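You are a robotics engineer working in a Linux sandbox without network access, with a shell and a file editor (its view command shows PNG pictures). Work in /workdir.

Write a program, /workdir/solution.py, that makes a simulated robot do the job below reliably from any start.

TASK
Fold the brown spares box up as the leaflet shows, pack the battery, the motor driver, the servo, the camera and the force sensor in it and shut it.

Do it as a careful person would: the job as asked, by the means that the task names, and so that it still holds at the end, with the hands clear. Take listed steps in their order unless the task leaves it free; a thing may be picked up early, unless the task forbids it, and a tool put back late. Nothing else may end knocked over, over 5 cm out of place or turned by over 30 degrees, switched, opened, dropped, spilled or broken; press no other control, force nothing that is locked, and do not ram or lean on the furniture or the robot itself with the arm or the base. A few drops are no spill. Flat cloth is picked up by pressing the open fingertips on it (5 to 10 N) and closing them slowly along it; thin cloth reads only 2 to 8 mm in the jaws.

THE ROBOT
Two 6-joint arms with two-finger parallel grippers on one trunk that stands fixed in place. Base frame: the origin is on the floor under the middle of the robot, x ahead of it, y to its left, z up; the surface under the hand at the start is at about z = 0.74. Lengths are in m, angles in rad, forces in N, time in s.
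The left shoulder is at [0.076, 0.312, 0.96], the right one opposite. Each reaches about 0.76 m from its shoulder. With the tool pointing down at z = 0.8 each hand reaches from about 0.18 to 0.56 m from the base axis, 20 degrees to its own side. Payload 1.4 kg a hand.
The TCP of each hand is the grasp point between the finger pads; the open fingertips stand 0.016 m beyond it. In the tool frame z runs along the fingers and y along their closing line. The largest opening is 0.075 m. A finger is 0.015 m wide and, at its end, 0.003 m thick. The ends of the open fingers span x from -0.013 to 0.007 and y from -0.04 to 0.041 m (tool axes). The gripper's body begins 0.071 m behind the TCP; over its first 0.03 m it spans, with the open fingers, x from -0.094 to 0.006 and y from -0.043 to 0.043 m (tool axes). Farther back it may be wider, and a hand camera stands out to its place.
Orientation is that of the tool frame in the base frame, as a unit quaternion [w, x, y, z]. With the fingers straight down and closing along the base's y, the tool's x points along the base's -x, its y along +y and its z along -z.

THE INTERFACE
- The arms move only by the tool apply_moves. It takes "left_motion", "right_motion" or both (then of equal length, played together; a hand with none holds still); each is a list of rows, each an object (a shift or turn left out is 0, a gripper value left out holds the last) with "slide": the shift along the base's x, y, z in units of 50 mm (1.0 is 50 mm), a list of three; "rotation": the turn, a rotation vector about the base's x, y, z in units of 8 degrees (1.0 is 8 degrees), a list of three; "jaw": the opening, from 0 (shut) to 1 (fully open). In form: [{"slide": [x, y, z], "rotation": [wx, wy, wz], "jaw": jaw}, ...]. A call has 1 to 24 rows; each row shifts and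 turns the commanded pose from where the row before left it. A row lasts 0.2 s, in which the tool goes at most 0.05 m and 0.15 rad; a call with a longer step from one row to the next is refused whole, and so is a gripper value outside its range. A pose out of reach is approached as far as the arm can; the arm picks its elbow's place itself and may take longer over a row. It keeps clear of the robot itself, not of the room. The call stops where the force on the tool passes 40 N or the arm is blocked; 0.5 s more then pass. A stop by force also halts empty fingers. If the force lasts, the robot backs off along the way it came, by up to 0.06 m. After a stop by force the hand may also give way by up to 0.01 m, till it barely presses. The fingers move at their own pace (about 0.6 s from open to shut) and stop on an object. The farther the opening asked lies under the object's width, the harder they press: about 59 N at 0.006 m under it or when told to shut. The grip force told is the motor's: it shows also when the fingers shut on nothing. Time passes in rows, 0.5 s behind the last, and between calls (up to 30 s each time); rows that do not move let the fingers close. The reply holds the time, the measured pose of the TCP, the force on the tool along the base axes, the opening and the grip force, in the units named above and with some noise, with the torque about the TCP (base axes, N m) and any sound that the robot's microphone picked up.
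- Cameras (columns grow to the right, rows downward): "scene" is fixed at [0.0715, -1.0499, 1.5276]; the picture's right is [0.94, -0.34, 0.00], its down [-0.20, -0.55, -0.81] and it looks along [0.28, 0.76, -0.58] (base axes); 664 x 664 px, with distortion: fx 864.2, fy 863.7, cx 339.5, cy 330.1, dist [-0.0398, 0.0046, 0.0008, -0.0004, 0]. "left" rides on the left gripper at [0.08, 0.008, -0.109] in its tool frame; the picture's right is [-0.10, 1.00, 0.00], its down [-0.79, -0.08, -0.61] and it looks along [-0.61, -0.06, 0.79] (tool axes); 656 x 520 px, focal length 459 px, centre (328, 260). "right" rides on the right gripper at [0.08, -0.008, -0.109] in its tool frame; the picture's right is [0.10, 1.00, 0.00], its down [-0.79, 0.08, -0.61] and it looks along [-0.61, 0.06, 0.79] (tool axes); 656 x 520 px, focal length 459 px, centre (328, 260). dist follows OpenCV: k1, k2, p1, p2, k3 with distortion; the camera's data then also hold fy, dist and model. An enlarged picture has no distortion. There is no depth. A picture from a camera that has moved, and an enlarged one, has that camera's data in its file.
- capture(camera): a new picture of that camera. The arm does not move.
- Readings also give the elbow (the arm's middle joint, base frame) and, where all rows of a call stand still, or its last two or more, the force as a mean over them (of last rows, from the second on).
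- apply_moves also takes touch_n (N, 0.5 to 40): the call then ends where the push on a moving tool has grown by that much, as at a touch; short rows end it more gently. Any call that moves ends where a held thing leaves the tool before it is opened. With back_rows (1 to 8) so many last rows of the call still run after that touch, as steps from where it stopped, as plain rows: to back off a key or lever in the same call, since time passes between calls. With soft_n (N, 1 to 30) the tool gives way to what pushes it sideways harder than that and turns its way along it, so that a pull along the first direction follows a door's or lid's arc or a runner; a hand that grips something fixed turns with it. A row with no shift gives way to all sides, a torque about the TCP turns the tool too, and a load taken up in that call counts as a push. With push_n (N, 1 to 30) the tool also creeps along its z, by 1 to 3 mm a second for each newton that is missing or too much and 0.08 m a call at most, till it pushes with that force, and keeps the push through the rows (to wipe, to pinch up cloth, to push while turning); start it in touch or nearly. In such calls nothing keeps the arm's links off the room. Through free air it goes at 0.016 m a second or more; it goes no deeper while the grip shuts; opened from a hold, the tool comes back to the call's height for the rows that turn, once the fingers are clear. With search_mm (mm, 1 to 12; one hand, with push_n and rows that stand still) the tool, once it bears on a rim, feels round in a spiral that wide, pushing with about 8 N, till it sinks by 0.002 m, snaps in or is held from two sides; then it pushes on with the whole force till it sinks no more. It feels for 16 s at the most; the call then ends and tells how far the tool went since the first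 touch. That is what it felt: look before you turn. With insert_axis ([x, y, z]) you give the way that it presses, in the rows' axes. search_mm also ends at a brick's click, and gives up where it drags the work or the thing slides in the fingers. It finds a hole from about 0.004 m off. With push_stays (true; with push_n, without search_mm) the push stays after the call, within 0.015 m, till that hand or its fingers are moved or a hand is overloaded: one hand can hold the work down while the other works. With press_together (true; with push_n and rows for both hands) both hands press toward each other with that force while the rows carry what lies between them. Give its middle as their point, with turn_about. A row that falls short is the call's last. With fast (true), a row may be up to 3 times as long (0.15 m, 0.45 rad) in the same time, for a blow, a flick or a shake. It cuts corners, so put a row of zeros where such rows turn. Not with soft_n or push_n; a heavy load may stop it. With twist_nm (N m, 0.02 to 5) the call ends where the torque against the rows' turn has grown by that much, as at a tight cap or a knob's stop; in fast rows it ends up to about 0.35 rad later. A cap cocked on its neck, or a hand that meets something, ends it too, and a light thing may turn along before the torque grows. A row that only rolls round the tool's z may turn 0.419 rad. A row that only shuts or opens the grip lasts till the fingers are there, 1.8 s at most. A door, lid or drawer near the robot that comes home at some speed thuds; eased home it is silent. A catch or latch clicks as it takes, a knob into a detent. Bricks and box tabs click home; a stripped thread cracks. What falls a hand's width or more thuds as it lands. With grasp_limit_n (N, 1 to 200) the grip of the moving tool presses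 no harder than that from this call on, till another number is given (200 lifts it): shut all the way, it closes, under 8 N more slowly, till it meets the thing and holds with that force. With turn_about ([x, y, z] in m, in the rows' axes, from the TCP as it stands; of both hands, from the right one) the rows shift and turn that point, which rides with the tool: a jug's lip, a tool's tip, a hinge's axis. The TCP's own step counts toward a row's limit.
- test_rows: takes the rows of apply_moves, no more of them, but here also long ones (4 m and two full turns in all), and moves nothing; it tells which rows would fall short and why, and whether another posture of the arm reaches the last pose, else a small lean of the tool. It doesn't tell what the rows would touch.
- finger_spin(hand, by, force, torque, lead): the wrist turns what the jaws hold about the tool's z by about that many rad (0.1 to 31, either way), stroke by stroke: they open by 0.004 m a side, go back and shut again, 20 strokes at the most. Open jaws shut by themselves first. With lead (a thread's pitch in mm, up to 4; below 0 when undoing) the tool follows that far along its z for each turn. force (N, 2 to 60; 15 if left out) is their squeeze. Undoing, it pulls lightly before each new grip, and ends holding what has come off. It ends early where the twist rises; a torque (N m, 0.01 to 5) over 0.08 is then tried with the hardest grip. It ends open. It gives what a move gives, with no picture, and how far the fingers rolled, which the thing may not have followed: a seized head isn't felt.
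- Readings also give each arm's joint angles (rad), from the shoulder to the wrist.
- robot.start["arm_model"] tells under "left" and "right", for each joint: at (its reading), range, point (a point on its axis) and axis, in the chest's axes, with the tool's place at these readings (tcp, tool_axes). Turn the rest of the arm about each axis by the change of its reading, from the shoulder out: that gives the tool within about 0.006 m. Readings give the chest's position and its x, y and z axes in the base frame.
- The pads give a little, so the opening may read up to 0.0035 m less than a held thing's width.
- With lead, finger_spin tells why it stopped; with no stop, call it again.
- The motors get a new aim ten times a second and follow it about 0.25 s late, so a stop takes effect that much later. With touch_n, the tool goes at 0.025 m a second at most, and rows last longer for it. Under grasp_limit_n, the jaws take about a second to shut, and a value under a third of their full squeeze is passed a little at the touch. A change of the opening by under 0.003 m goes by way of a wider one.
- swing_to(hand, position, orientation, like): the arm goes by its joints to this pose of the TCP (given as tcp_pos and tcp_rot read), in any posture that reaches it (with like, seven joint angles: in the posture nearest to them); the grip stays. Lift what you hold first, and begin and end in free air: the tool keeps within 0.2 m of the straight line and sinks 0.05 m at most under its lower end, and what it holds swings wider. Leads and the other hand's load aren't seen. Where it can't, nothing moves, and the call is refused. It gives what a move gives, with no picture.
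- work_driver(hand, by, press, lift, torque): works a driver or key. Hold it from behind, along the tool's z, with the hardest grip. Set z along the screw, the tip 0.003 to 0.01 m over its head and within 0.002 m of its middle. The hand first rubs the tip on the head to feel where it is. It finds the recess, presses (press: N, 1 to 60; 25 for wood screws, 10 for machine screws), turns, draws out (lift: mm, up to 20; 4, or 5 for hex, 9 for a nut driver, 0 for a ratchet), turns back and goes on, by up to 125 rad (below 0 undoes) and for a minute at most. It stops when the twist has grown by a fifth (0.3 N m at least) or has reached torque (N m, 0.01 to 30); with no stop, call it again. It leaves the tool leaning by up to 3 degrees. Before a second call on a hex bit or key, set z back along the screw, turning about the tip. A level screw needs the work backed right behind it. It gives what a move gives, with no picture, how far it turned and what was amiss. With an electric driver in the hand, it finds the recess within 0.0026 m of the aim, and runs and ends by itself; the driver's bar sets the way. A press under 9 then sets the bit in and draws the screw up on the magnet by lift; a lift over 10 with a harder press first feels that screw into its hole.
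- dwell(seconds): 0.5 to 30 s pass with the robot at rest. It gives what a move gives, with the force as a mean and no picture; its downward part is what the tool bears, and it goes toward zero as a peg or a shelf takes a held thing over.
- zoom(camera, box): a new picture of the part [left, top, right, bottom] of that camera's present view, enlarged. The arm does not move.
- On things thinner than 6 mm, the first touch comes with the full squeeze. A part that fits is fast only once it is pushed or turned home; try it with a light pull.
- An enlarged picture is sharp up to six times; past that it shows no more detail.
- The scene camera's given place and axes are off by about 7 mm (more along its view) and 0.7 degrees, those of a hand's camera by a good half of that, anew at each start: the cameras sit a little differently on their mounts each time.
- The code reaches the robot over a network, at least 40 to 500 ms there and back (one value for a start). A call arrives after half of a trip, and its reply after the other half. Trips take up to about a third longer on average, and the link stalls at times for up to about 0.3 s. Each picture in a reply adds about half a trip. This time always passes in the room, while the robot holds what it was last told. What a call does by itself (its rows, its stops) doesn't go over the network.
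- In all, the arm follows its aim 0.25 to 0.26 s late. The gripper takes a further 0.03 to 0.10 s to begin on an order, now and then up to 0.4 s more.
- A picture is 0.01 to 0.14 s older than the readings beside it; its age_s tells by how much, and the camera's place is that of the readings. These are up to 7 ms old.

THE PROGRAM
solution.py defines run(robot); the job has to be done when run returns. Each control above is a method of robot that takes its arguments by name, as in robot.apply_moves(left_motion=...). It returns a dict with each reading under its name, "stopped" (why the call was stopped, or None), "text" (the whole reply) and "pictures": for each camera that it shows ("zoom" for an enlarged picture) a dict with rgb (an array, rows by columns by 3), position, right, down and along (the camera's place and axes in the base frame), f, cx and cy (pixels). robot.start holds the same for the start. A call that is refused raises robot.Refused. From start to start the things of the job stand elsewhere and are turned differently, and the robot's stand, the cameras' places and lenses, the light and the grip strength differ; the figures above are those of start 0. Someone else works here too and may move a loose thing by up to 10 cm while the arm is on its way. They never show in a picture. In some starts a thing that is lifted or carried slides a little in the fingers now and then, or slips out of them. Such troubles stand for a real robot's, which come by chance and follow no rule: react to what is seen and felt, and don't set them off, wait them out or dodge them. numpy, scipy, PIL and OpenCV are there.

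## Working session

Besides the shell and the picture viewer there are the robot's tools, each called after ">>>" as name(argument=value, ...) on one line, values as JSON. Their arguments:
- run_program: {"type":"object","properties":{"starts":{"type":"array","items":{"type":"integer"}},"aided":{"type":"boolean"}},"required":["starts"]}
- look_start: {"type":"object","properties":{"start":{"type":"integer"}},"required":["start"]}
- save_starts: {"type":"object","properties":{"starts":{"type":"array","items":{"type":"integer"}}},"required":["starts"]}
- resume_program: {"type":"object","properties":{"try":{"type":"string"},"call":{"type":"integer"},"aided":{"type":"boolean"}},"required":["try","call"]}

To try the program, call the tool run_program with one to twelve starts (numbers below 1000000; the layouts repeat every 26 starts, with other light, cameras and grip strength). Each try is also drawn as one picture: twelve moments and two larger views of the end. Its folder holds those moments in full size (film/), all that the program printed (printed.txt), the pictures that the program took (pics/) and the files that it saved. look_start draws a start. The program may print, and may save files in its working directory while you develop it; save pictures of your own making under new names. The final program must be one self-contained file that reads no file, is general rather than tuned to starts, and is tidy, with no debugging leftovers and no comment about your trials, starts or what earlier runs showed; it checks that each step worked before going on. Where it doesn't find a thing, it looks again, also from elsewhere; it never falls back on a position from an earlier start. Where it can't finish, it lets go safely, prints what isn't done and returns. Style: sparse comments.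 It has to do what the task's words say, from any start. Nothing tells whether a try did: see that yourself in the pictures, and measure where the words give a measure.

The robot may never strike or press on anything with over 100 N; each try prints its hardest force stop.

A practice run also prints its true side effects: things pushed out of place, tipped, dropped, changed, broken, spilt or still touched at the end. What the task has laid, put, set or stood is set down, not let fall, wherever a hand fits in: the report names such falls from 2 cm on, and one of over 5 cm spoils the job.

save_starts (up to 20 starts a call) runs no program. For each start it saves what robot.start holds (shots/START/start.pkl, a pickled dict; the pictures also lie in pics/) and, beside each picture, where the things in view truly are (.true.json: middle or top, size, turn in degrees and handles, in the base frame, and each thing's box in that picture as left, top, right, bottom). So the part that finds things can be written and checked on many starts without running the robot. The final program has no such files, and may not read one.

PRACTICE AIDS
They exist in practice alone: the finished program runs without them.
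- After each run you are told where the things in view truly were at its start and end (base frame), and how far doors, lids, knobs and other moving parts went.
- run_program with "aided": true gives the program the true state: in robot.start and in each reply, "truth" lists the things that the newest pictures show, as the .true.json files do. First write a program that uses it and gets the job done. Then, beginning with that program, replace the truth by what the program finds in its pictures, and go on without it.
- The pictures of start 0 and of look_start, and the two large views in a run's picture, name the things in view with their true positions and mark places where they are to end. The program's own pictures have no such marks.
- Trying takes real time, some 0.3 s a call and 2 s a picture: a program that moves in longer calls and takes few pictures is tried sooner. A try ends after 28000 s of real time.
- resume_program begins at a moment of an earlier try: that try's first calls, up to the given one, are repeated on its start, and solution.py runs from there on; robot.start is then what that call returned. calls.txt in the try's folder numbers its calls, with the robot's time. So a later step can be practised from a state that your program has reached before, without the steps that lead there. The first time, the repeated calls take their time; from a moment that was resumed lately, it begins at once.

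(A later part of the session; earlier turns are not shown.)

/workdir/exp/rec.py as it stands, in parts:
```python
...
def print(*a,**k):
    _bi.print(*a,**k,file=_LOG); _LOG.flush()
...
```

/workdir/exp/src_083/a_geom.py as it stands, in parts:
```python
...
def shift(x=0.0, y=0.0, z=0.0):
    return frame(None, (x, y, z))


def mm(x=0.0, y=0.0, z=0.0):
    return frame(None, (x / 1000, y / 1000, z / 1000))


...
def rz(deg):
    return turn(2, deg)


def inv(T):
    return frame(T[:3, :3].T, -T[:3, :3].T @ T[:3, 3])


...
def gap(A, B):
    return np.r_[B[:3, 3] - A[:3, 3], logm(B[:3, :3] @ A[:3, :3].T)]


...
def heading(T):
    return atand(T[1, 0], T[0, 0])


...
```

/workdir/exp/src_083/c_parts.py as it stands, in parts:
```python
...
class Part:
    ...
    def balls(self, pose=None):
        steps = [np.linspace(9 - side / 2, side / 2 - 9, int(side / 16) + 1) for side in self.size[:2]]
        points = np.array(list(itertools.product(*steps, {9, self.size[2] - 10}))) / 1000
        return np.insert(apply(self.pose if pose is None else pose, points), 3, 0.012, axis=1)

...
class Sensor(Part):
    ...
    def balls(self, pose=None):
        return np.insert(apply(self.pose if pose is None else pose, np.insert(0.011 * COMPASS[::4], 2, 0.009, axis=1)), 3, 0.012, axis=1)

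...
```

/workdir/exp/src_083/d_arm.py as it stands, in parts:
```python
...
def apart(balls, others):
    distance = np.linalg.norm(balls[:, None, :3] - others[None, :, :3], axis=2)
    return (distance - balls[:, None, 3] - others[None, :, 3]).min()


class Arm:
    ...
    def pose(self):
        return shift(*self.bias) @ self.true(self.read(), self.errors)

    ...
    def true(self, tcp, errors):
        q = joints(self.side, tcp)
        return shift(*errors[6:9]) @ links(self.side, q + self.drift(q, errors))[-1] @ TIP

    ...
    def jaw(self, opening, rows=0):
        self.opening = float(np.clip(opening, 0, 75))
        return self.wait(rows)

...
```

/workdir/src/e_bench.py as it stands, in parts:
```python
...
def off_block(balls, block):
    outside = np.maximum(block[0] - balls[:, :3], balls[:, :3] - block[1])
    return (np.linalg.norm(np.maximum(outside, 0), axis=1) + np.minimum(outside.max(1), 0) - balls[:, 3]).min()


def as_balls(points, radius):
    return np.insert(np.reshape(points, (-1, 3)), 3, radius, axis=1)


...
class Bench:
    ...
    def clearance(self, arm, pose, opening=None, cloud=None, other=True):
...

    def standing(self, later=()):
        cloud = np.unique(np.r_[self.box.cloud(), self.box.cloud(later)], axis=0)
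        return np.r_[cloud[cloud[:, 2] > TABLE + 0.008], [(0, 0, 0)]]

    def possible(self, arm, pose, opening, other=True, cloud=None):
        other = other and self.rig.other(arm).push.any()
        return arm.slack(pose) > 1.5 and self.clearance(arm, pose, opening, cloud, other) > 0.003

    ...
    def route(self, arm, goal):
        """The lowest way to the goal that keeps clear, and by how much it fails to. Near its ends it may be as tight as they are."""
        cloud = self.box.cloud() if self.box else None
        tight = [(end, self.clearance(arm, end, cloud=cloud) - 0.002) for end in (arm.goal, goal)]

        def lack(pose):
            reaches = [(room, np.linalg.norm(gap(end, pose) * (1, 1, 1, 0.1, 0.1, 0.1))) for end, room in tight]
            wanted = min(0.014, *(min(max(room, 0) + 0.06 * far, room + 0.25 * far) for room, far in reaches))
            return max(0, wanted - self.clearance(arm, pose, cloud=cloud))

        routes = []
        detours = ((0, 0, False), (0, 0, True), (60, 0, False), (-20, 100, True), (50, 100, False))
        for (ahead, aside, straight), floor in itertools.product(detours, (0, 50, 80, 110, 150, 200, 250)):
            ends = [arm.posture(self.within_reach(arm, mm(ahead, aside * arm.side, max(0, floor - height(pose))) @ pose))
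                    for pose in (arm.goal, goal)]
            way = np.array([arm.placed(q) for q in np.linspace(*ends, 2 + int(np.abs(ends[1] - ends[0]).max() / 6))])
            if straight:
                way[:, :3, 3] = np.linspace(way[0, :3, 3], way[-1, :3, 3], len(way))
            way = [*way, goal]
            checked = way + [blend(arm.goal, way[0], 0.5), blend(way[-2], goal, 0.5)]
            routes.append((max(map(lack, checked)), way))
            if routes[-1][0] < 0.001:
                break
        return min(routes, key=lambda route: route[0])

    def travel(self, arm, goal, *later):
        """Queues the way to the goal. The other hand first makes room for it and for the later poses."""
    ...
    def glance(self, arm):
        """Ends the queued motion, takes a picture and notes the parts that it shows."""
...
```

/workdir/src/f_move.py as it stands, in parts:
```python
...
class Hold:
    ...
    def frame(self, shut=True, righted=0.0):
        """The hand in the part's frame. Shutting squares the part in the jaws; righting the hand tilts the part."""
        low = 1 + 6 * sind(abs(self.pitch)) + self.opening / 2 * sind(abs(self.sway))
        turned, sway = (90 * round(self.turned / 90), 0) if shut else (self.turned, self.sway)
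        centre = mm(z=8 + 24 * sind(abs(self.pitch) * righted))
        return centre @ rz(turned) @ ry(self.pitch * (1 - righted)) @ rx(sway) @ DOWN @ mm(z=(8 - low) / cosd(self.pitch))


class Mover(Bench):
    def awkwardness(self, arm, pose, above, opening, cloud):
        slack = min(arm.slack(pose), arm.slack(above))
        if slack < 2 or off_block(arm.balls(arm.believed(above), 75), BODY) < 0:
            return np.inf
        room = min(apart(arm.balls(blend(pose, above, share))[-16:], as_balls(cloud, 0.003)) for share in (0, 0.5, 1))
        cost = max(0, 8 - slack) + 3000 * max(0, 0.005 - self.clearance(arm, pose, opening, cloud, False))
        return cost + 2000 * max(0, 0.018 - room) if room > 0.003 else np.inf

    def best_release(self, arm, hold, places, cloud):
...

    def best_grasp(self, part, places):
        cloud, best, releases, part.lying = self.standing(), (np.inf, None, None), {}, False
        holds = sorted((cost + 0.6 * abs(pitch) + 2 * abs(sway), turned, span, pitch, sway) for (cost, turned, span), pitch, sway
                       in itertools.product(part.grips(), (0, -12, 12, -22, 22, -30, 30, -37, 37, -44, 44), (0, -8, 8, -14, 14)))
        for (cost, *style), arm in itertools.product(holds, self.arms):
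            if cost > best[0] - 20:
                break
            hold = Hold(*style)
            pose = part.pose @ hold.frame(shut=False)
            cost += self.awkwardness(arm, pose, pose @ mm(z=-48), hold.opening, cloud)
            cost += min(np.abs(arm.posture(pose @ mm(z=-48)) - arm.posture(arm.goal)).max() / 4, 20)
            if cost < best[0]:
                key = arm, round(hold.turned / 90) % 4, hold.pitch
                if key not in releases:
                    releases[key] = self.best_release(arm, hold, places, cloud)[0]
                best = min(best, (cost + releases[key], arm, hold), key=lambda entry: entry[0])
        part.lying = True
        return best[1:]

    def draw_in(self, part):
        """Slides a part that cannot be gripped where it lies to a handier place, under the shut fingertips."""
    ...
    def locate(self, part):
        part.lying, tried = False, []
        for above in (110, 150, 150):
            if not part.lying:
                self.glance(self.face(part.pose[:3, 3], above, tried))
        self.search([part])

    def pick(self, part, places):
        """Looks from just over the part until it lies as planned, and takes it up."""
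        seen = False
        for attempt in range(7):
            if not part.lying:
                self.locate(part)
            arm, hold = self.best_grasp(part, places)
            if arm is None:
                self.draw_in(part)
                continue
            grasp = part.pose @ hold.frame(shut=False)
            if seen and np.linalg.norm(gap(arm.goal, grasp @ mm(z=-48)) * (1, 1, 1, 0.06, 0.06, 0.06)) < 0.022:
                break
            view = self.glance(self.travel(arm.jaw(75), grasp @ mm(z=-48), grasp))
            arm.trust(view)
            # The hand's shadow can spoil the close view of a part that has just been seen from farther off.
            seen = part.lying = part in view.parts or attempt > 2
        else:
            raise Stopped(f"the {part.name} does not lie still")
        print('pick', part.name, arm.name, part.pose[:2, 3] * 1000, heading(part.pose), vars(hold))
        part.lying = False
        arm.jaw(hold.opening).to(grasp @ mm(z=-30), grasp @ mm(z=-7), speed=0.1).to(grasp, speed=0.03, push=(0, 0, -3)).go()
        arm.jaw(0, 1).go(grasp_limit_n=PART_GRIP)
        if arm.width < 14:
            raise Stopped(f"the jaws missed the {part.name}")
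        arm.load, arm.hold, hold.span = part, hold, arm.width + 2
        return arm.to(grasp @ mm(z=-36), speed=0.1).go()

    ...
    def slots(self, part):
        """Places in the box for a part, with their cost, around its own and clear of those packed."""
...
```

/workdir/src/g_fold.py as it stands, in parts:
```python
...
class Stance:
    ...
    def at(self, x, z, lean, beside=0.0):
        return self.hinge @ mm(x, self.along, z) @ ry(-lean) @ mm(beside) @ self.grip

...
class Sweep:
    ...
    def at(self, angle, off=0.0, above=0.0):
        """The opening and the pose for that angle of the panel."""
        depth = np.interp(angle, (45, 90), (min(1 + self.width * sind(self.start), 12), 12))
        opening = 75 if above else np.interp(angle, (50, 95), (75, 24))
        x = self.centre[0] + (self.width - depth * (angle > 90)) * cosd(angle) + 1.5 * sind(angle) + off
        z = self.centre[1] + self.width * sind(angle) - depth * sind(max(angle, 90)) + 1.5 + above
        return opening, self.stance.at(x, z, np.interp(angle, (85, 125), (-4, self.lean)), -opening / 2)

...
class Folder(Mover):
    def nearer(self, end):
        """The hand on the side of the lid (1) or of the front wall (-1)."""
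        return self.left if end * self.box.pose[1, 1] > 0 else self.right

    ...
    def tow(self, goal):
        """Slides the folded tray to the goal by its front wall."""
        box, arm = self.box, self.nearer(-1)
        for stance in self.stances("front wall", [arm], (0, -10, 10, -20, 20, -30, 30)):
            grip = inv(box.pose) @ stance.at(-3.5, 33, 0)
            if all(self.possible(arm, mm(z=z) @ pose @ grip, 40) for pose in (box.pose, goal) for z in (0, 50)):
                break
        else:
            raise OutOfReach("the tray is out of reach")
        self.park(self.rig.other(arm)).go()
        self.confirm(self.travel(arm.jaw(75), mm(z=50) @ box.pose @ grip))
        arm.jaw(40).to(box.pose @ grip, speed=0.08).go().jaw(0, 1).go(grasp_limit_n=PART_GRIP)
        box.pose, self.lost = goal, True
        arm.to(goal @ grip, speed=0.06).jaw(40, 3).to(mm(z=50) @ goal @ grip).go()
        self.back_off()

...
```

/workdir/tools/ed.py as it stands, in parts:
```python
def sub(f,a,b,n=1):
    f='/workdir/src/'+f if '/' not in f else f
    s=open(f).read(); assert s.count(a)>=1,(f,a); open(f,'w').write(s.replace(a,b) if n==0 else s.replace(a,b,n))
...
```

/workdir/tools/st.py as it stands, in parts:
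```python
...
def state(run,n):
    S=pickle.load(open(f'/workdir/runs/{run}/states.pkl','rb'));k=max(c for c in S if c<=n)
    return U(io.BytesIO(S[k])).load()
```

```bash
cd /workdir; cat exp/main2.py; cat exp/main.py; grep -a -n "STOPPED\|REACH\|^pick\|^packed" runs/084_start72/log.txt | cut -c1-220 | tail -30; grep -a -n "STOPPED\|REACH\|^pick\|^packed" runs/084_start61/log.txt | cut -c1-220 | tail -20
```

```text
WATCH=0
TMAX=1600
def tell(b,arm,stance,name,tag):
    R=b.rig.robot;r=b.rig.readings;H=inv(stance.hinge);P=H@arm.pose;F=H[:3,:3]@arm.force;G=H@arm.goal
    if not hasattr(R,'ang'): return
    roll=atand(P[0,2],-P[2,2]);hx=P[0,3]*1e3+arm.width/2*cosd(roll);hz=P[2,3]*1e3+arm.width/2*sind(roll)
    bx=(H[:3,:3]@np.array(R.box['centre']))[0]*1e3 if R.box else 0
    if tag in('land','bite'): b.bx0=bx
    a='/'.join(f"{R.ang.get(n,0):.0f}{'' if n in R.fresh else '?'}" for n in (FRONT if name in FRONT else [name]))
    print(f"Q {tag} a={a} r{roll:.0f} w{arm.width:.0f} F{F[0]:.0f},{F[2]:.0f} toe{hx:.0f},{hz:.0f} d{(P-G)[0,3]*1e3:.0f},{(P-G)[2,3]*1e3:.0f} box{bx-b.bx0:.0f}")
_close=Job.close
def _cl(s):
    k=int(abs(s.rig.robot.start['left_tcp_pos'][0])*1e4)%4
    if k<2:
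        print('TOWTEST',k)
        try: s.tow(shift(*((-0.02,-0.1),(0.03,0.08))[k])@s.site@rz((20,-18)[k]))
        except Failed as e: print('TOWFAIL',e);s.back_off()
    _close(s)
Job.close=_cl
WATCH=0
TMAX=1600
def tell(b,arm,stance,name,tag):
    R=b.rig.robot;r=b.rig.readings;H=inv(stance.hinge);P=H@arm.pose;F=H[:3,:3]@arm.force;G=H@arm.goal
    if not hasattr(R,'ang'): return
    roll=atand(P[0,2],-P[2,2]);hx=P[0,3]*1e3+arm.width/2*cosd(roll);hz=P[2,3]*1e3+arm.width/2*sind(roll)
    bx=(H[:3,:3]@np.array(R.box['centre']))[0]*1e3 if R.box else 0
    if tag in('land','bite'): b.bx0=bx
    a='/'.join(f"{R.ang.get(n,0):.0f}{'' if n in R.fresh else '?'}" for n in (FRONT if name in FRONT else [name]))
    print(f"Q {tag} a={a} r{roll:.0f} w{arm.width:.0f} F{F[0]:.0f},{F[2]:.0f} toe{hx:.0f},{hz:.0f} d{(P-G)[0,3]*1e3:.0f},{(P-G)[2,3]*1e3:.0f} box{bx-b.bx0:.0f}")
13:pick battery left [261.52 324.02] 4.0 {'turned': 0, 'span': np.float64(33.0), 'pitch': 12, 'sway': 0, 'opening': np.float64(57.0)}
21:pick motor driver left [439.48 393.  ] 84.0 {'turned': 180, 'span': np.float64(36.0), 'pitch': 0, 'sway': 0, 'opening': np.float64(60.0)}
30:pick camera left [270.87  27.27] 176.0 {'turned': 90, 'span': np.float64(42.0), 'pitch': 0, 'sway': 0, 'opening': np.float64(66.0)}
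243:STOPPED the jaws catch the inner wall's edge
537:pick battery left [491.77 472.49] -90.00000000000001 {'turned': 180, 'span': np.float64(33.0), 'pitch': 0, 'sway': 0, 'opening': np.float64(57.0)}
548:packed [('battery', array([33.99, 35.15]))]
550:pick motor driver left [551.78 394.26] 90.0 {'turned': 0, 'span': np.float64(36.0), 'pitch': 0, 'sway': 0, 'opening': np.float64(60.0)}
559:STOPPED the box has moved
584:packed [('motor driver', array([  3.9 , -24.15]))]
587:STOPPED stopped in row 12 (right hand): the force on the tool passed its limit at 40 N (the readings are from after the stop); the commanded pose is now the measured one
601:pick servo right [ 448.75 -294.99] -30.00000000000003 {'turned': 0, 'span': np.float64(38.0), 'pitch': -12, 'sway': 0, 'opening': np.float64(62.0)}
604:STOPPED the jaws missed the servo
623:pick servo right [ 470.65 -321.43] -23.999999999999996 {'turned': 0, 'span': np.float64(38.0), 'pitch': -22, 'sway': -8, 'opening': np.float64(62.0)}
626:STOPPED stopped in row 4 (right hand): the force on the tool passed its limit at 40 N (the readings are from after the stop); the commanded pose is now the measured one
644:pick servo right [ 470.85 -321.45] -23.999999999999996 {'turned': 0, 'span': np.float64(38.0), 'pitch': -22, 'sway': -8, 'opening': np.float64(62.0)}
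647:STOPPED stopped in row 4 (right hand): the force on the tool passed its limit at 40 N (the readings are from after the stop); the commanded pose is now the measured one
666:pick servo right [ 470.27 -320.7 ] -23.999999999999996 {'turned': 0, 'span': np.float64(38.0), 'pitch': -37, 'sway': 0, 'opening': np.float64(62.0)}
669:STOPPED stopped in row 4 (right hand): the force on the tool passed its limit at 40 N (the readings are from after the stop); the commanded pose is now the measured one
687:pick servo right [ 470.34 -321.19] -23.999999999999996 {'turned': 0, 'span': np.float64(38.0), 'pitch': -22, 'sway': -8, 'opening': np.float64(62.0)}
690:STOPPED stopped in row 3 (right hand): the force on the tool passed its limit at 40 N (the readings are from after the stop); the commanded pose is now the measured one
707:pick servo right [ 470.72 -321.13] -23.999999999999996 {'turned': 0, 'span': np.float64(38.0), 'pitch': -37, 'sway': 0, 'opening': np.float64(62.0)}
710:STOPPED stopped in row 4 (right hand): the force on the tool passed its limit at 40 N (the readings are from after the stop); the commanded pose is now the measured one
15:pick motor driver left [207.79 201.47] -105.99999999999999 {'turned': 90, 'span': np.float64(50.0), 'pitch': 12, 'sway': 0, 'opening': np.float64(74.0)}
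23:pick servo right [ 229.54 -103.19] -86.0 {'turned': 180, 'span': np.float64(38.0), 'pitch': 0, 'sway': 8, 'opening': np.float64(62.0)}
32:pick force sensor left [519.54 400.23] 0.0 {'turned': 0, 'span': 44, 'pitch': 0, 'sway': 0, 'opening': 68}
73:STOPPED an arm fell short
230:pick servo right [ 457.68 -218.15] 180.0 {'turned': 180, 'span': np.float64(38.0), 'pitch': 0, 'sway': 0, 'opening': np.float64(62.0)}
445:pick battery left [260.11 495.82] 40.0 {'turned': 0, 'span': np.float64(33.0), 'pitch': 0, 'sway': 0, 'opening': np.float64(57.0)}
458:packed [('battery', array([34.67, 35.11]))]
460:pick motor driver left [362.73 474.25] -120.00000000000001 {'turned': 180, 'span': np.float64(36.0), 'pitch': 0, 'sway': 0, 'opening': np.float64(60.0)}
475:packed [('battery', array([32.68, 32.94])), ('motor driver', array([  1.54, -23.09]))]
478:pick servo right [ 499.52 -220.51] 180.0 {'turned': 180, 'span': np.float64(38.0), 'pitch': 0, 'sway': 0, 'opening': np.float64(62.0)}
491:packed [('battery', array([36.75, 37.  ])), ('servo', array([-34.75,  40.21]))]
505:STOPPED the camera does not lie still
532:STOPPED the camera does not lie still
559:STOPPED the camera does not lie still
582:STOPPED the camera does not lie still
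609:STOPPED the camera does not lie still
634:STOPPED the camera does not lie still
```

```bash
cd /workdir; ls shots | tr '\n' ' '; echo; python3 - <<'E'
import json,glob
f=sorted(glob.glob('shots/20/pics/*scene*.true.json'))
print(f)
d=json.load(open(f[0]))
print([ (t.get('name'),t.get('middle') or t.get('top') or t.get('centre')) for t in (d if isinstance(d,list) else d.get('things',d))])
E
grep -a -h "^site" runs/08[134]_start*/log.txt | cut -c1-200 | head -40
```

```text
0 1 10 11 12 2 3 4 5 6 7 8 9 
[]
site 0.18200000000000002 [380.  30.] [-7.96 53.15  8.94 23.54 20.02] [ 251.13  384.74  380.12  490.65  210.68 -189.35  380.25 -276.43  597.02  230.36]
site 0.27400000000000013 [380.  30.] [ 10.39 138.4  -58.67  42.56 -61.76] [ 560.53  363.13  701.57  381.21  322.62 -171.67  311.13 -286.39  352.99  337.01]
site 0.22286137587984547 [380.  30.] [-60.5   82.88  83.42 -10.99 -36.12] [ 297.73  353.69  651.22  349.64  544.33 -397.93  262.86 -258.92  540.72  295.43]
site 0.27800000000000014 [380.  10.] [  1.86  79.47  17.44 -43.51  37.83] [ 414.9   419.1   680.03  314.49  441.15 -282.13  335.53 -214.97  504.01  439.78]
site 0.2423755542293531 [380.  30.] [ 27.42 -66.93  73.64 120.52 -67.36] [ 635.04  246.23  297.23   25.83  282.74 -368.14  362.34 -436.31  282.38  204.76]
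site 0.21800000000000005 [380.  30.] [-56.85 -43.39  49.74 -53.06  35.04] [ 262.98  321.94  439.03  393.73  450.65 -293.5   271.62   31.55  314.02  472.51]
site 0.23200000000000007 [380.  30.] [-53.22  27.13  93.58 115.48 -63.74] [ 447.68  384.27  539.84  401.29  480.34 -353.92  291.97 -376.07  430.11  291.39]
site 0.3240000000000002 [410.  80.] [-2.79 80.27 23.5  -4.81  6.11] [ 508.08  481.66  651.6   493.44  410.14 -226.37  489.82 -172.63  628.22  401.62]
site 0.3300000000000002 [416.  30.] [-58.79 -26.48  73.35 121.54  55.78] [ 368.55  104.18  631.26  238.35  375.46 -367.79  570.4  -430.35  667.32  365.43]
site 0.27400000000000013 [380.  30.] [-58.69  36.72  95.43   5.88  76.94] [ 425.31  279.65  615.14  308.14  360.52 -367.89  351.78 -260.43  665.26  175.98]
site 0.22400000000000006 [380.  70.] [ 55.23 120.43  -1.27 -62.48  23.22] [ 638.58  218.49  527.85  435.45  289.1  -332.31  278.33 -202.67  365.14  378.08]
site 0.31600000000000017 [402.  30.] [-62.58 -58.96  56.62  93.03  46.59] [ 474.41  332.22  506.65  249.78  562.72 -349.98  481.9  -397.56  667.37  236.98]
site 0.22000000000000006 [380.  30.] [-66.41 -59.12  66.34 181.77 -66.24] [ 487.85  234.07  399.05  295.9   373.04 -355.83  570.27 -420.6   477.66  318.07]
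site 0.27400000000000013 [380.  30.] [-65.96 -29.86 102.23  72.26 -42.14] [ 401.38  303.99  549.1   272.41  695.44 -298.97  376.51 -361.78  377.85  395.27]
site 0.27000000000000013 [380.  80.] [ 53.99 -25.31 -66.71 -16.88  37.59] [ 427.43  541.32  472.74  454.86  339.39 -107.52  349.2  -186.98  340.52  525.08]
site 0.3260000000000002 [412.  30.] [-60.82 -65.76  53.59  30.09 -64.6 ] [ 350.5   -33.44  455.14  248.67  408.86 -414.42  355.58 -338.42  402.39  325.37]
site 0.27400000000000013 [380.  30.] [ 72.31 -60.57  44.77  64.15  68.67] [ 638.29  354.85  426.41  318.86  440.84 -292.26  330.39 -315.83  548.47  463.31]
site 0.27600000000000013 [380.  30.] [ 53.87 -60.1  -65.7   25.38 -62.91] [ 708.79  236.96  337.15  229.06  318.2   -77.72  379.08 -280.94  422.35  333.98]
site 0.17200000000000001 [380.  10.] [ -8.35 -10.84  -4.43  64.84 -38.8 ] [ 239.4   346.32  323.49  406.63  340.02 -267.45  215.89 -285.41  544.92  140.49]
site 0.18200000000000002 [380.  30.] [-7.44 52.86  8.48 23.53 18.94] [ 249.59  382.82  377.4   490.33  209.46 -187.44  380.7  -276.51  595.94  230.15]
site 0.23000000000000007 [380.  70.] [ 83.81 -42.15   3.89  44.88 -39.65] [ 595.9   469.07  527.19  361.82  299.13 -190.78  528.79 -244.1   326.91  437.81]
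site 0.28600000000000014 [380.  30.] [-64.15  92.83  64.59  43.94  99.39] [ 388.45  332.21  657.52  398.44  364.78 -323.53  508.99 -323.19  733.97  314.57]
site 0.27600000000000013 [380.  80.] [ 18.32  85.01   7.35 -12.66  -8.53] [ 534.7   483.08  653.84  444.45  407.35 -211.98  495.93 -153.28  386.28  478.64]
site 0.31600000000000017 [402.  30.] [-64.73 -59.02  56.07  93.    46.94] [ 472.2   334.74  506.55  249.8   562.14 -349.45  481.71 -397.45  667.69  237.75]
site 0.27600000000000013 [380.  30.] [ 54.47 -59.97 -65.91  25.51 -62.9 ] [ 709.16  237.78  337.05  229.    317.85  -77.75  378.94 -280.99  422.67  333.81]
site 0.17200000000000001 [380.  10.] [ -8.37 -10.91  -2.52  65.35 -38.5 ] [ 239.95  346.49  324.02  406.57  339.81 -269.37  215.49 -285.75  545.21  140.61]
site 0.18200000000000002 [380.  30.] [-7.18 52.79  8.35 23.04 19.05] [ 249.24  382.69  377.27  490.26  209.88 -187.88  381.32 -276.11  596.04  230.2 ]
site 0.27600000000000013 [380.  30.] [ 12.02 137.31 -59.33  41.88 -61.38] [ 563.1   362.86  704.01  377.82  325.1  -171.08  312.87 -286.45  355.61  334.56]
site 0.3078123760682856 [393.81  30.  ] [-22.58  18.39   4.85  58.3  -42.87] [ 365.    414.89  630.28  206.91  361.81 -258.88  522.67 -275.55  488.18  374.76]
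site 0.18800000000000003 [380.  60.] [ 45.11 -31.06 -36.98  43.95  -5.09] [ 253.03  496.49  209.52  200.28  231.28 -106.91  243.42 -227.52  516.53  402.73]
site 0.18400000000000002 [380.  40.] [-35.45  -3.83  38.75  13.9   94.91] [ 299.63  409.84  569.46  330.56  242.16 -240.98  324.68 -251.1   268.38  536.6 ]
site 0.22283699563154577 [380.  30.] [-59.3   84.89  84.48 -10.15 -35.61] [ 296.    353.6   652.86  351.11  546.23 -398.1   262.84 -260.43  541.17  294.81]
site 0.27800000000000014 [380.  10.] [  1.11  78.43  19.62 -44.73  37.01] [ 412.22  418.44  678.59  315.24  441.32 -284.47  336.56 -214.21  502.67  439.63]
site 0.22400000000000006 [380.  30.] [ 28.05 -68.84  73.69 120.76 -67.11] [ 636.48  243.74  295.7    24.42  283.05 -367.93  362.73 -436.27  282.11  205.06]
site 0.22182201864860954 [380.  30.] [-54.73 -41.38  48.59 -52.83  36.9 ] [ 261.82  323.81  436.31  396.06  450.45 -292.32  271.37   34.03  311.71  474.4 ]Traceback (most recent call last):
  File "<stdin>", line 4, in <module>
IndexError: list index out of range
```

```bash
cd /workdir; ls runs/084_start72 runs/084_start72/film | head -40; W=200 ./sl 084_start72 584 606
```

```text
runs/084_start72:
calls.txt
film
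film.png
fits.pkl
log.pkl
log.txt
pics
printed.txt
solution.py
states.pkl

runs/084_start72/film:
00_0s.png
01_39s.png
02_92s.png
03_135s.png
04_197s.png
05_288s.png
06_452s.png
07_622s.png
08_780s.png
09_915s.png
10_1130s.png
11_1286s.png
packed [('motor driver', array([  3.9 , -24.15]))]
   !! 420 ['row 12 (right hand):  passed its limit at 40 N
#420 t1025 r 72,-265,151 d 0,0,0 F -4,0,0 w74.9 | box 389,-23,-2
STOPPED row 12 (right hand):  passed its limit at 40 N
#421 t1028 l 4,-24,120 d -0,0,-2 F 4,-4,0 w75.1 r 72,-265,151 d 0,0,-0 F -1,-1,1 w74.9 |
#422 t1028 l 4,-24,120 d -0,-1,-1 F -1,1,-1 w75.1 |
#423 t1029 r 72,-265,151 d 0,0,-0 F -2,-0,0 w74.9 |
#424 t1032 l 16,116,131 d -0,-1,-1 F 3,-3,0 w75.1 |
  #425 fit 277/354 box 384,-21,-2.1
#427 t1043 r -64,127,91 d 1,-1,1 F -3,-6,-1 w74.9 |
  #428 fit 283/339 box 381,-22,-2.6 bw=36~1(36)
#429 t1048 r 66,-263,49 d -2,2,-3 F 4,1,-1 w74.9 |
pick servo right [ 448.75 -294.99] -30.00000000000003 {'turned': 0, 'span': np.float64(38.0), 'pitch': -12, 'sway': 0, 'opening': np.float64(62.0)}
#431 t1051 r 81,-270,4 d -35,9,-1 F -13,7,6 w61.9 |
#432 t1054 r 81,-270,4 d -7,2,-2 F -2,-0,2 w8.2 |
STOPPED the jaws missed the servo
```

View /workdir/runs/084_start72/film/10_1130s.png

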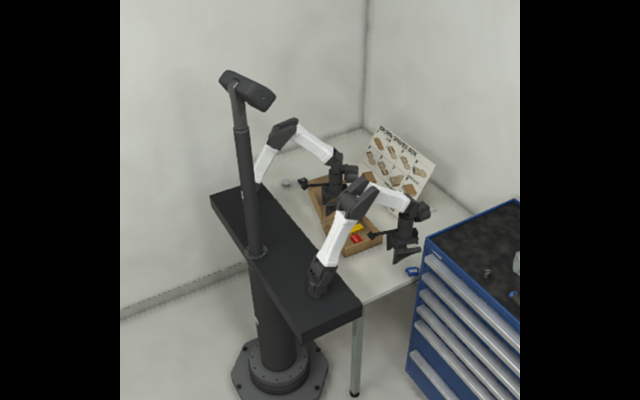

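```bash
cd /workdir; cp -r src exp/src_084; cat > /tmp/e.py <<'E'
import sys; sys.path.insert(0,'tools')
from ed import *
sub('f_move.py','''        return cost + 2000 * max(0, 0.018 - room) if room > 0.003 else np.inf
''','''        cost += 3000 * max(0, 0.035 - min(off_block(arm.balls(end, 75), block) for end in (pose, above) for block in self.blocks))
        return cost + 2000 * max(0, 0.018 - room) if room > 0.003 else np.inf
''')
sub('f_move.py','''    def best_grasp(self, part, places):''','''    def best_grasp(self, part, places, arms):''')
sub('f_move.py','''itertools.product(holds, self.arms):''','''itertools.product(holds, arms):''')
sub('f_move.py','''        seen = False
        for attempt in range(7):
            if not part.lying:
                self.locate(part)
            arm, hold = self.best_grasp(part, places)
            if arm is None:
                self.draw_in(part)
                continue
            grasp = part.pose @ hold.frame(shut=False)
            if seen and np.linalg.norm(gap(arm.goal, grasp @ mm(z=-48)) * (1, 1, 1, 0.06, 0.06, 0.06)) < 0.022:
                break
            view = self.glance(self.travel(arm.jaw(75), grasp @ mm(z=-48), grasp))
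''','''        seen, arm, before = False, None, None
        for attempt in range(7):
            if not part.lying:
                self.locate(part)
            still = arm and np.linalg.norm(gap(before, part.pose)[:3]) < 0.012
            arm, hold = self.best_grasp(part, places, [arm] if still else [])
            if arm is None:
                arm, hold = self.best_grasp(part, places, self.arms)
            if arm is None:
                self.draw_in(part)
                continue
            grasp, before = part.pose @ hold.frame(shut=False), part.pose
            if seen and np.linalg.norm(gap(arm.goal, grasp @ mm(z=-48)) * (1, 1, 1, 0.06, 0.06, 0.06)) < 0.022:
                break
            self.travel(arm.jaw(75), grasp @ mm(z=-48), grasp)
            if seen and still and attempt > 2:
                break
            view = self.glance(arm)
''')
sub('g_fold.py','''        """Slides the folded tray to the goal by its front wall."""
        box, arm = self.box, self.nearer(-1)
        for stance in self.stances("front wall", [arm], (0, -10, 10, -20, 20, -30, 30)):
            grip = inv(box.pose) @ stance.at(-3.5, 33, 0)
            if all(self.possible(arm, mm(z=z) @ pose @ grip, 40) for pose in (box.pose, goal) for z in (0, 50)):
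                break
''','''        """Slides the folded tray to the goal by a side wall."""
        box, arm, standing = self.box, self.nearer(-1), as_balls(self.standing(), 0.003)
        stances = [stance for name in ("left side", "right side") for stance in self.stances(name, [arm], (0, -10, 10, -20, 20), (0,))]
        for lean, stance in itertools.product((0, -15, 15), sorted(stances, key=lambda stance: stance.cost)):
            grip = inv(box.pose) @ stance.at(-1, 33, lean)
            clear = apart(arm.balls(box.pose @ grip)[-16:], standing) > 0.008
            if clear and all(self.possible(arm, mm(z=z) @ pose @ grip, 40) for pose in (box.pose, goal) for z in (0, 50)):
                break
''')
E
python3 /tmp/e.py; ./mk main; cat > /tmp/t.py <<'E'
import sys; sys.path.insert(0,'tools')
from st import *
import time
for run,n,name in (('084_start72',419,'servo'),('084_start72',445,'servo')):
    j=state(run,n)
    p=[p for p in j.parts if p.name==name][0]
    print(p.pose[:3,3],heading(p.pose),j.blocks[0])
    t=time.time()
    arm,hold=j.best_grasp(p,j.slots(p),j.arms)
    print(time.time()-t)
    if arm is None: print('none');continue
    g=p.pose@hold.frame(shut=False)
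    print(arm.name,vars(hold))
    for P in (g,g@mm(z=-48)):
        b=arm.balls(P,75);b=b[(b[:,2]-b[:,3]<0.97)&(b[:,0]+b[:,3]>0.45)];print((b[:,1]-b[:,3]).min())
    arm.jaw(75)
    lack,way=j.route(arm,g@mm(z=-48))
    real=np.array([(0.45,-2,0),(2,-0.353,0.97)])
    print(lack,[round(1000*off_block(arm.balls(w,75),real)) for w in way])
E
./py /tmp/t.py
```

```text
[ 0.4488 -0.2952  0.7417] -30.00000000000003 [[ 0.3818 -2.      0.    ]
 [ 2.     -0.3723  0.98  ]]
0.8134868144989014
right {'turned': 0, 'span': np.float64(38.0), 'pitch': -37, 'sway': -8, 'opening': np.float64(62.0)}
-0.3305009062033295
-0.2624631194918966
0.0005045236545708903 [79, 70, 61, 56, 51, 44, 39, 35, 35, 40, 49, 47]
[ 0.4711 -0.3215  0.7411] -23.999999999999996 [[ 0.3818 -2.      0.    ]
 [ 2.     -0.3723  0.98  ]]
5.546956777572632
right {'turned': 90, 'span': np.float64(55.0), 'pitch': 30, 'sway': -8, 'opening': 75}
-0.3397107905527887
-0.31528194665288634
0 [-8, 0, 5, 13, 12, 10, 9, 10, 14, 19, 25, 32, 38, 38]
```

```bash
cd /workdir; cat > /tmp/e.py <<'E'
import sys; sys.path.insert(0,'tools')
from ed import *
sub('f_move.py','''        cost += 3000 * max(0, 0.035 - min(off_block(arm.balls(end, 75), block) for end in (pose, above) for block in self.blocks))
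''','''        cost += 3000 * max(self.crowding(arm, pose), self.crowding(arm, above))
''')
sub('e_bench.py','''    def standing(self, later=()):''','''    def crowding(self, arm, pose):
        """How far the arm reaches into the margin in which furniture may stand."""
        return max([0, *(0.035 - off_block(arm.balls(pose, 75), block) for block in self.blocks)])

    def standing(self, later=()):''')
sub('e_bench.py','''            return max(0, wanted - self.clearance(arm, pose, cloud=cloud))
''','''            return max(0, wanted - self.clearance(arm, pose, cloud=cloud), (self.crowding(arm, pose) - crowded) / 5)
''')
sub('e_bench.py','''- 0.002) for end in (arm.goal, goal)]
''','''- 0.002) for end in (arm.goal, goal)]
        crowded = max(self.crowding(arm, end) for end in (arm.goal, goal))
''')
E
python3 /tmp/e.py; ./mk main2; ./py /tmp/t.py; grep -a -c TOWTEST runs/084_*/log.txt; cat > /tmp/t2.py <<'E'
import sys,glob,pickle; sys.path.insert(0,'tools')
from st import *
import time
for d in sorted(glob.glob('runs/084_start*')):
    run=d.split('/')[1]
    S=pickle.load(open(f'/workdir/runs/{run}/states.pkl','rb'))
    for k in sorted(S):
        j=state(run,k)
        if sum(p.packed for p in j.parts)>=2: break
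    box=j.box;arm=j.nearer(-1);standing=as_balls(j.standing(),0.003)
    out=[]
    for goal in (shift(-0.02,-0.1)@j.site@rz(20),shift(0.03,0.08)@j.site@rz(-18),shift(0.1,0)@j.site,shift(-0.07,0)@j.site):
        stances=[s for n in ("left side","right side") for s in j.stances(n,[arm],(0,-10,10,-20,20),(0,))]
        for lean,stance in itertools.product((0,-15,15),sorted(stances,key=lambda s:s.cost)):
            grip=inv(box.pose)@stance.at(-1,33,lean)
            clear=apart(arm.balls(box.pose@grip)[-16:],standing)>0.008
            if clear and all(j.possible(arm,mm(z=z)@pose@grip,40) for pose in (box.pose,goal) for z in (0,50)):
                out.append((stance.name,lean,stance.flip,round(stance.cost),np.round(grip[:3,3]*1000)));break
        else: out.append(None)
    print(run,k,out)
E
./py /tmp/t2.py
```

```text
[ 0.4488 -0.2952  0.7417] -30.00000000000003 [[ 0.3818 -2.      0.    ]
 [ 2.     -0.3723  0.98  ]]
0.6669423580169678
right {'turned': 0, 'span': np.float64(38.0), 'pitch': -37, 'sway': -8, 'opening': np.float64(62.0)}
-0.3305009062033295
-0.2624631194918966
0.0006056757139582918 [112, 106, 99, 92, 87, 82, 80, 75, 69, 66, 68, 47]
[ 0.4711 -0.3215  0.7411] -23.999999999999996 [[ 0.3818 -2.      0.    ]
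 [ 2.     -0.3723  0.98  ]]
4.353338003158569
right {'turned': 90, 'span': np.float64(55.0), 'pitch': 30, 'sway': -8, 'opening': 75}
-0.3397107905527887
-0.31528194665288634
0 [-8, 0, 5, 13, 12, 10, 9, 10, 14, 19, 25, 32, 38, 38]
runs/084_start41/log.txt:1
runs/084_start49/log.txt:1
runs/084_start50/log.txt:0
runs/084_start56/log.txt:0
runs/084_start58/log.txt:0
runs/084_start60/log.txt:1
runs/084_start61/log.txt:0
runs/084_start64/log.txt:0
runs/084_start65/log.txt:0
runs/084_start66/log.txt:0
runs/084_start71/log.txt:1
runs/084_start72/log.txt:0
084_start41 386 [('left side', 0, -90, 0, array([-90.,   0.,  34.])), ('left side', 0, -90, 2, array([-90.,   0.,  34.])), ('left side', 0, -90, 0, array([-90.,   0.,  34.])), ('left side', 0, -90, 0, array([-90.,   0.,  34.]))]
084_start49 386 [('left side', 0, -90, 0, array([-90.,  -0.,  34.])), ('left side', 0, -90, 2, array([-90.,  -0.,  34.])), ('left side', 0, -90, 0, array([-90.,  -0.,  34.])), ('right side', 0, 90, 2, array([90.,  0., 34.]))]
084_start50 426 [('left side', 0, -90, 0, array([-90.,  -0.,  34.])), ('left side', 0, -90, 2, array([-90.,  -0.,  34.])), ('left side', 0, -90, 0, array([-90.,  -0.,  34.])), ('right side', 0, 90, 2, array([90.,  0., 34.]))]
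084_start56 321 [('left side', 0, -90, 0, array([-91.,   0.,  34.])), ('left side', 0, -90, 2, array([-91.,   0.,  34.])), ('left side', 0, -90, 0, array([-91.,   0.,  34.])), ('right side', 0, 90, 2, array([91.,  0., 34.]))]
084_start58 410 [('left side', 0, -90, 0, array([-90.,  -0.,  34.])), ('left side', 0, -90, 2, array([-90.,  -0.,  34.])), ('left side', 0, -90, 0, array([-90.,  -0.,  34.])), ('right side', 0, 90, 5, array([90.,  0., 34.]))]
084_start60 368 [('left side', 0, -90, 0, array([-91.,   0.,  34.])), ('left side', 0, -90, 2, array([-91.,   0.,  34.])), ('left side', 0, -90, 0, array([-91.,   0.,  34.])), ('left side', 0, -90, 0, array([-91.,   0.,  34.]))]
084_start61 344 [('left side', 0, -90, 0, array([-91.,   0.,  34.])), ('left side', 0, -90, 2, array([-91.,   0.,  34.])), ('left side', 0, -90, 0, array([-91.,   0.,  34.])), ('right side', 0, 90, 2, array([91., -0., 34.]))]
084_start64 393 [('left side', 0, -90, 0, array([-91.,  -0.,  34.])), ('left side', 0, -90, 2, array([-91.,  -0.,  34.])), ('left side', 0, -90, 0, array([-91.,  -0.,  34.])), ('right side', 0, 90, 2, array([91.,  0., 34.]))]
084_start65 346 [('left side', 0, -90, 0, array([-91.,   0.,  34.])), ('left side', 0, -90, 2, array([-91.,   0.,  34.])), ('left side', 0, -90, 0, array([-91.,   0.,  34.])), ('right side', 0, 90, 2, array([90.,  0., 34.]))]
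084_start66 341 [('left side', 0, -90, 0, array([-90.,   0.,  34.])), ('left side', 0, -90, 2, array([-90.,   0.,  34.])), ('left side', 0, -90, 0, array([-90.,   0.,  34.])), ('left side', 0, -90, 2, array([-90.,   0.,  34.]))]
084_start71 333 [('left side', 0, -90, 0, array([-91.,  -0.,  34.])), ('left side', 0, -90, 2, array([-91.,  -0.,  34.])), ('left side', 0, -90, 0, array([-91.,  -0.,  34.])), ('right side', 0, 90, 2, array([91.,  0., 34.]))]
084_start72 420 [('left side', 0, -90, 0, array([-90.,  -0.,  34.])), ('left side', 0, -90, 2, array([-90.,  -0.,  34.])), ('left side', 0, -90, 0, array([-90.,  -0.,  34.])), ('right side', 0, 90, 2, array([90.,  0., 34.]))]
```

>>> run_program(starts=[61,72,46,71,67,68,69,70,73,74,75,76], aided=true)

```text
start 61: the program ran to its end; ended at 1119 s after 422 calls; force stops 1, the hardest at 40 N; side effects: none; picture: runs/085_start61/film.png
truly, at the start (base frame, m): brown spares box middle [0.382, 0.044, 0.741], turned 6.0 degrees; brown spares box inside top [0.381, 0.045, 0.743], turned 6.0 degrees; servo middle [0.228, -0.105, 0.75], turned -87.0 degrees; camera middle [0.234, -0.226, 0.75], turned 179.0 degrees; force sensor middle [0.52, 0.401, 0.749], turned -164.0 degrees; brown spares box lid flap middle [0.346, 0.359, 0.741], turned to 0.0 degrees (shut 90.0, open 0.0); brown spares box left side middle [0.267, 0.031, 0.741], turned to 0.0 degrees (shut 90.0, open 0.0); brown spares box left front ear middle [0.279, -0.081, 0.741], turned to -0.0 degrees (shut 90.0, open 0.0); brown spares box lid middle [0.357, 0.259, 0.741], turned to 0.0 degrees (shut 90.0, open 0.0); brown spares box front wall middle [0.394, -0.066, 0.741], turned to -0.0 degrees (shut 90.0, open 0.0);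 brown spares box right lid wing middle [0.462, 0.274, 0.741], turned to 0.0 degrees (shut 90.0, open 0.0); brown spares box wall top middle [0.397, -0.094, 0.741], turned to -0.0 degrees (shut 90.0, open 0.0); brown spares box left back ear middle [0.254, 0.14, 0.741], turned to 0.0 degrees (shut 90.0, open 0.0); brown spares box left lid wing middle [0.252, 0.25, 0.741], turned to 0.0 degrees (shut 90.0, open 0.0); brown spares box inner wall middle [0.4, -0.12, 0.741], turned to 0.0 degrees (shut 90.0, open 0.0); brown spares box back wall middle [0.369, 0.154, 0.741], turned to -0.0 degrees (shut 90.0, open 0.0)
truly, at the end (base frame, m): brown spares box middle [0.383, -0.027, 0.741], turned -4.0 degrees; battery middle [0.258, 0.495, 0.749], turned 39.0 degrees; brown spares box inside top [0.383, -0.025, 0.743], turned -4.0 degrees; motor driver middle [0.361, 0.477, 0.749], turned 29.0 degrees; servo middle [0.49, -0.203, 0.75], turned -178.0 degrees; camera middle [0.234, -0.226, 0.75], turned 179.0 degrees; force sensor middle [0.52, 0.401, 0.749], turned -164.0 degrees; brown spares box lid flap middle [0.402, 0.235, 0.885], turned to 36.8 degrees (shut 90.0, open 0.0); brown spares box left lid wing middle [0.313, 0.162, 0.835], turned to 100.5 degrees (shut 90.0, open 0.0); brown spares box lid middle [0.397, 0.164, 0.818], turned to -0.4 degrees (shut 90.0, open 0.0); brown spares box right lid wing middle [0.48, 0.149, 0.835], turned to 100.0 degrees (shut 90.0, open 0.0); brown spares box wall top middle [0.376, -0.11, 0.79], turned to 84.5 degrees (shut 90.0, open 0.0); brown spares box front wall middle [0.376, -0.113, 0.766], turned to 89.4 degrees (shut 90.0, open 0.0); brown spares box inner wall middle [0.377, -0.106, 0.767], turned to 94.6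 degrees (shut 90.0, open 0.0); brown spares box left back ear middle [0.324, 0.061, 0.766], turned to 90.5 degrees (shut 90.0, open 0.0); brown spares box back wall middle [0.391, 0.079, 0.756], turned to 36.5 degrees (shut 90.0, open 0.0)
truly, parts that move: brown spares box lid flap turns from 90 (shut) to 0 (open) degrees: 0 at the start, 0 to 119.9 on the way, 36.8 at the end; brown spares box left side turns from 90 (shut) to 0 (open) degrees: 0 at the start, 0 to 141.1 on the way, 88.9 at the end; brown spares box left front ear turns from 90 (shut) to 0 (open) degrees: -0 at the start, -13.6 to 147.4 on the way, 89.6 at the end; brown spares box lid turns from 90 (shut) to 0 (open) degrees: 0 at the start, -0.4 to 11.2 on the way, -0.4 at the end; brown spares box front wall turns from 90 (shut) to 0 (open) degrees: -0 at the start, -0.3 to 90.9 on the way, 89.4 at the end; brown spares box right lid wing turns from 90 (shut) to 0 (open) degrees: 0 at the start, 0 to 172 on the way, 100 at the end; brown spares box wall top turns from 90 (shut) to 0 (open) degrees: -0 at the start, -0.6 to 87.7 on the way, 84.5 at the end; brown spares box left back ear turns from 90 (shut) to 0 (open) degrees: 0 at the start, -13.6 to 172.1 on the way, 90.5 at the end

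start 72: the program ran to its end; ended at 1147 s after 470 calls; force stops 2, the hardest at 40 N; side effects: none; picture: runs/085_start72/film.png
truly, at the start (base frame, m): brown spares box middle [0.456, -0.011, 0.741], turned 8.0 degrees; battery middle [0.269, 0.323, 0.749], turned -176.0 degrees; brown spares box inside top [0.456, -0.009, 0.743], turned 8.0 degrees; motor driver middle [0.443, 0.396, 0.749], turned 84.0 degrees; servo middle [0.461, -0.289, 0.75], turned -29.0 degrees; camera middle [0.28, 0.029, 0.75], turned 176.0 degrees; force sensor middle [0.319, 0.475, 0.749], turned -61.0 degrees; brown spares box left lid wing middle [0.321, 0.192, 0.741], turned to 0.0 degrees (shut 90.0, open 0.0); brown spares box lid flap middle [0.413, 0.303, 0.741], turned to 0.0 degrees (shut 90.0, open 0.0); brown spares box lid middle [0.426, 0.203, 0.741], turned to 0.0 degrees (shut 90.0, open 0.0); brown spares box left back ear middle [0.327, 0.082, 0.741], turned to 0.0 degrees (shut 90.0, open 0.0); brown spares box back wall middle [0.441, 0.099, 0.741], turned to -0.0 degrees (shut 90.0, open 0.0); brown spares box right lid wing middle [0.531, 0.221, 0.741], turned to 0.0 degrees (shut 90.0, open 0.0); brown spares box left front ear middle [0.357, -0.138, 0.741], turned to -0.0 degrees (shut 90.0, open 0.0); socket middle [0.54, -0.62, 0.974], turned -92.0 degrees; brown spares box inner wall middle [0.479, -0.175, 0.741], turned to 0.0 degrees (shut 90.0, open 0.0)
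truly, at the end (base frame, m): brown spares box middle [0.38, -0.027, 0.741], turned -3.0 degrees; battery middle [0.417, 0.005, 0.752], turned 177.0 degrees; brown spares box inside top [0.38, -0.026, 0.743], turned -3.0 degrees; motor driver middle [0.382, -0.052, 0.752], turned -93.0 degrees; servo middle [0.337, 0.015, 0.753], turned 93.0 degrees; camera middle [0.432, -0.058, 0.753], turned 87.0 degrees; force sensor middle [0.33, -0.054, 0.752], turned -65.0 degrees; brown spares box wall top middle [0.376, -0.111, 0.79], turned to 81.0 degrees (shut 90.0, open 0.0); brown spares box left front ear middle [0.313, -0.107, 0.766], turned to 89.6 degrees (shut 90.0, open 0.0); brown spares box front wall middle [0.376, -0.114, 0.766], turned to 89.5 degrees (shut 90.0, open 0.0); brown spares box inner wall middle [0.376, -0.107, 0.767], turned to 98.0 degrees (shut 90.0, open 0.0); brown spares box lid flap middle [0.376, -0.102, 0.773], turned to 87.9 degrees (shut 90.0, open 0.0); socket middle [0.54, -0.62, 0.974], turned -92.0 degrees; brown spares box left back ear middle [0.32, 0.06, 0.766], turned to 89.6 degrees (shut 90.0, open 0.0); brown spares box back wall middle [0.385, 0.06, 0.766], turned to 87.3 degrees (shut 90.0, open 0.0); brown spares box lid middle [0.381, -0.02, 0.791], turned to 91.5 degrees (shut 90.0, open 0.0)
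truly, parts that move: brown spares box left lid wing turns from 90 (shut) to 0 (open) degrees: 0 at the start, 0 to 169.6 on the way, 98.3 at the end; brown spares box lid flap turns from 90 (shut) to 0 (open) degrees: 0 at the start, 0 to 124.2 on the way, 87.9 at the end; brown spares box lid turns from 90 (shut) to 0 (open) degrees: 0 at the start, -0.4 to 91.5 on the way, 91.5 at the end; brown spares box left back ear turns from 90 (shut) to 0 (open) degrees: 0 at the start, -11.2 to 172 on the way, 89.6 at the end; brown spares box back wall turns from 90 (shut) to 0 (open) degrees: -0 at the start, -0.5 to 90.6 on the way, 87.3 at the end; brown spares box right lid wing turns from 90 (shut) to 0 (open) degrees: 0 at the start, 0 to 172 on the way, 99.8 at the end; brown spares box left front ear turns from 90 (shut) to 0 (open) degrees: -0 at the start, -11.3 to 149.3 on the way, 89.6 at the end; brown spares box inner wall turns from 90 (shut) to 0 (open) degrees: 0 at the start, -0.1 to 122.4 on the way, 98 at the end

start 46: the program ran to its end; ended at 1272 s after 569 calls; force stops 3, the hardest at 40 N; side effects: none; picture: runs/085_start46/film.png
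truly, at the start (base frame, m): brown spares box middle [0.456, -0.011, 0.741], turned 8.0 degrees; battery middle [0.269, 0.323, 0.749], turned -176.0 degrees; brown spares box inside top [0.456, -0.009, 0.743], turned 8.0 degrees; motor driver middle [0.443, 0.396, 0.749], turned 84.0 degrees; servo middle [0.461, -0.289, 0.75], turned -29.0 degrees; camera middle [0.28, 0.029, 0.75], turned 176.0 degrees; force sensor middle [0.319, 0.475, 0.749], turned -61.0 degrees; brown spares box lid flap middle [0.413, 0.303, 0.741], turned to 0.0 degrees (shut 90.0, open 0.0); brown spares box left lid wing middle [0.321, 0.192, 0.741], turned to 0.0 degrees (shut 90.0, open 0.0); brown spares box lid middle [0.426, 0.203, 0.741], turned to 0.0 degrees (shut 90.0, open 0.0); brown spares box right lid wing middle [0.531, 0.221, 0.741], turned to 0.0 degrees (shut 90.0, open 0.0); brown spares box left front ear middle [0.357, -0.138, 0.741], turned to -0.0 degrees (shut 90.0, open 0.0); brown spares box inner wall middle [0.479, -0.175, 0.741], turned to 0.0 degrees (shut 90.0, open 0.0); brown spares box left back ear middle [0.327, 0.082, 0.741], turned to 0.0 degrees (shut 90.0, open 0.0); brown spares box back wall middle [0.441, 0.099, 0.741], turned to -0.0 degrees (shut 90.0, open 0.0); brown spares box wall top middle [0.475, -0.148, 0.741], turned to -0.0 degrees (shut 90.0, open 0.0)
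truly, at the end (base frame, m): brown spares box middle [0.388, -0.02, 0.741], turned 0.0 degrees; battery middle [0.421, 0.015, 0.752], turned -179.0 degrees; brown spares box inside top [0.388, -0.019, 0.743], turned 0.0 degrees; motor driver middle [0.389, -0.042, 0.752], turned -89.0 degrees; servo middle [0.351, 0.011, 0.753], turned 2.0 degrees; camera middle [0.433, -0.043, 0.753], turned 0.0 degrees; force sensor middle [0.338, -0.048, 0.752], turned -79.0 degrees; brown spares box wall top middle [0.389, -0.104, 0.79], turned to 77.5 degrees (shut 90.0, open 0.0); brown spares box left front ear middle [0.326, -0.104, 0.765], turned to 89.6 degrees (shut 90.0, open 0.0); brown spares box front wall middle [0.389, -0.107, 0.766], turned to 89.5 degrees (shut 90.0, open 0.0); brown spares box inner wall middle [0.388, -0.1, 0.767], turned to 101.5 degrees (shut 90.0, open 0.0); brown spares box lid flap middle [0.388, -0.096, 0.768], turned to 86.4 degrees (shut 90.0, open 0.0); brown spares box left back ear middle [0.323, 0.063, 0.765], turned to 89.4 degrees (shut 90.0, open 0.0); brown spares box back wall middle [0.387, 0.067, 0.766], turned to 87.5 degrees (shut 90.0, open 0.0); brown spares box right back ear middle [0.452, 0.064, 0.766], turned to 89.5 degrees (shut 90.0, open 0.0); brown spares box left side middle [0.297, -0.021, 0.766], turned to 90.3 degrees (shut 90.0, open 0.0)
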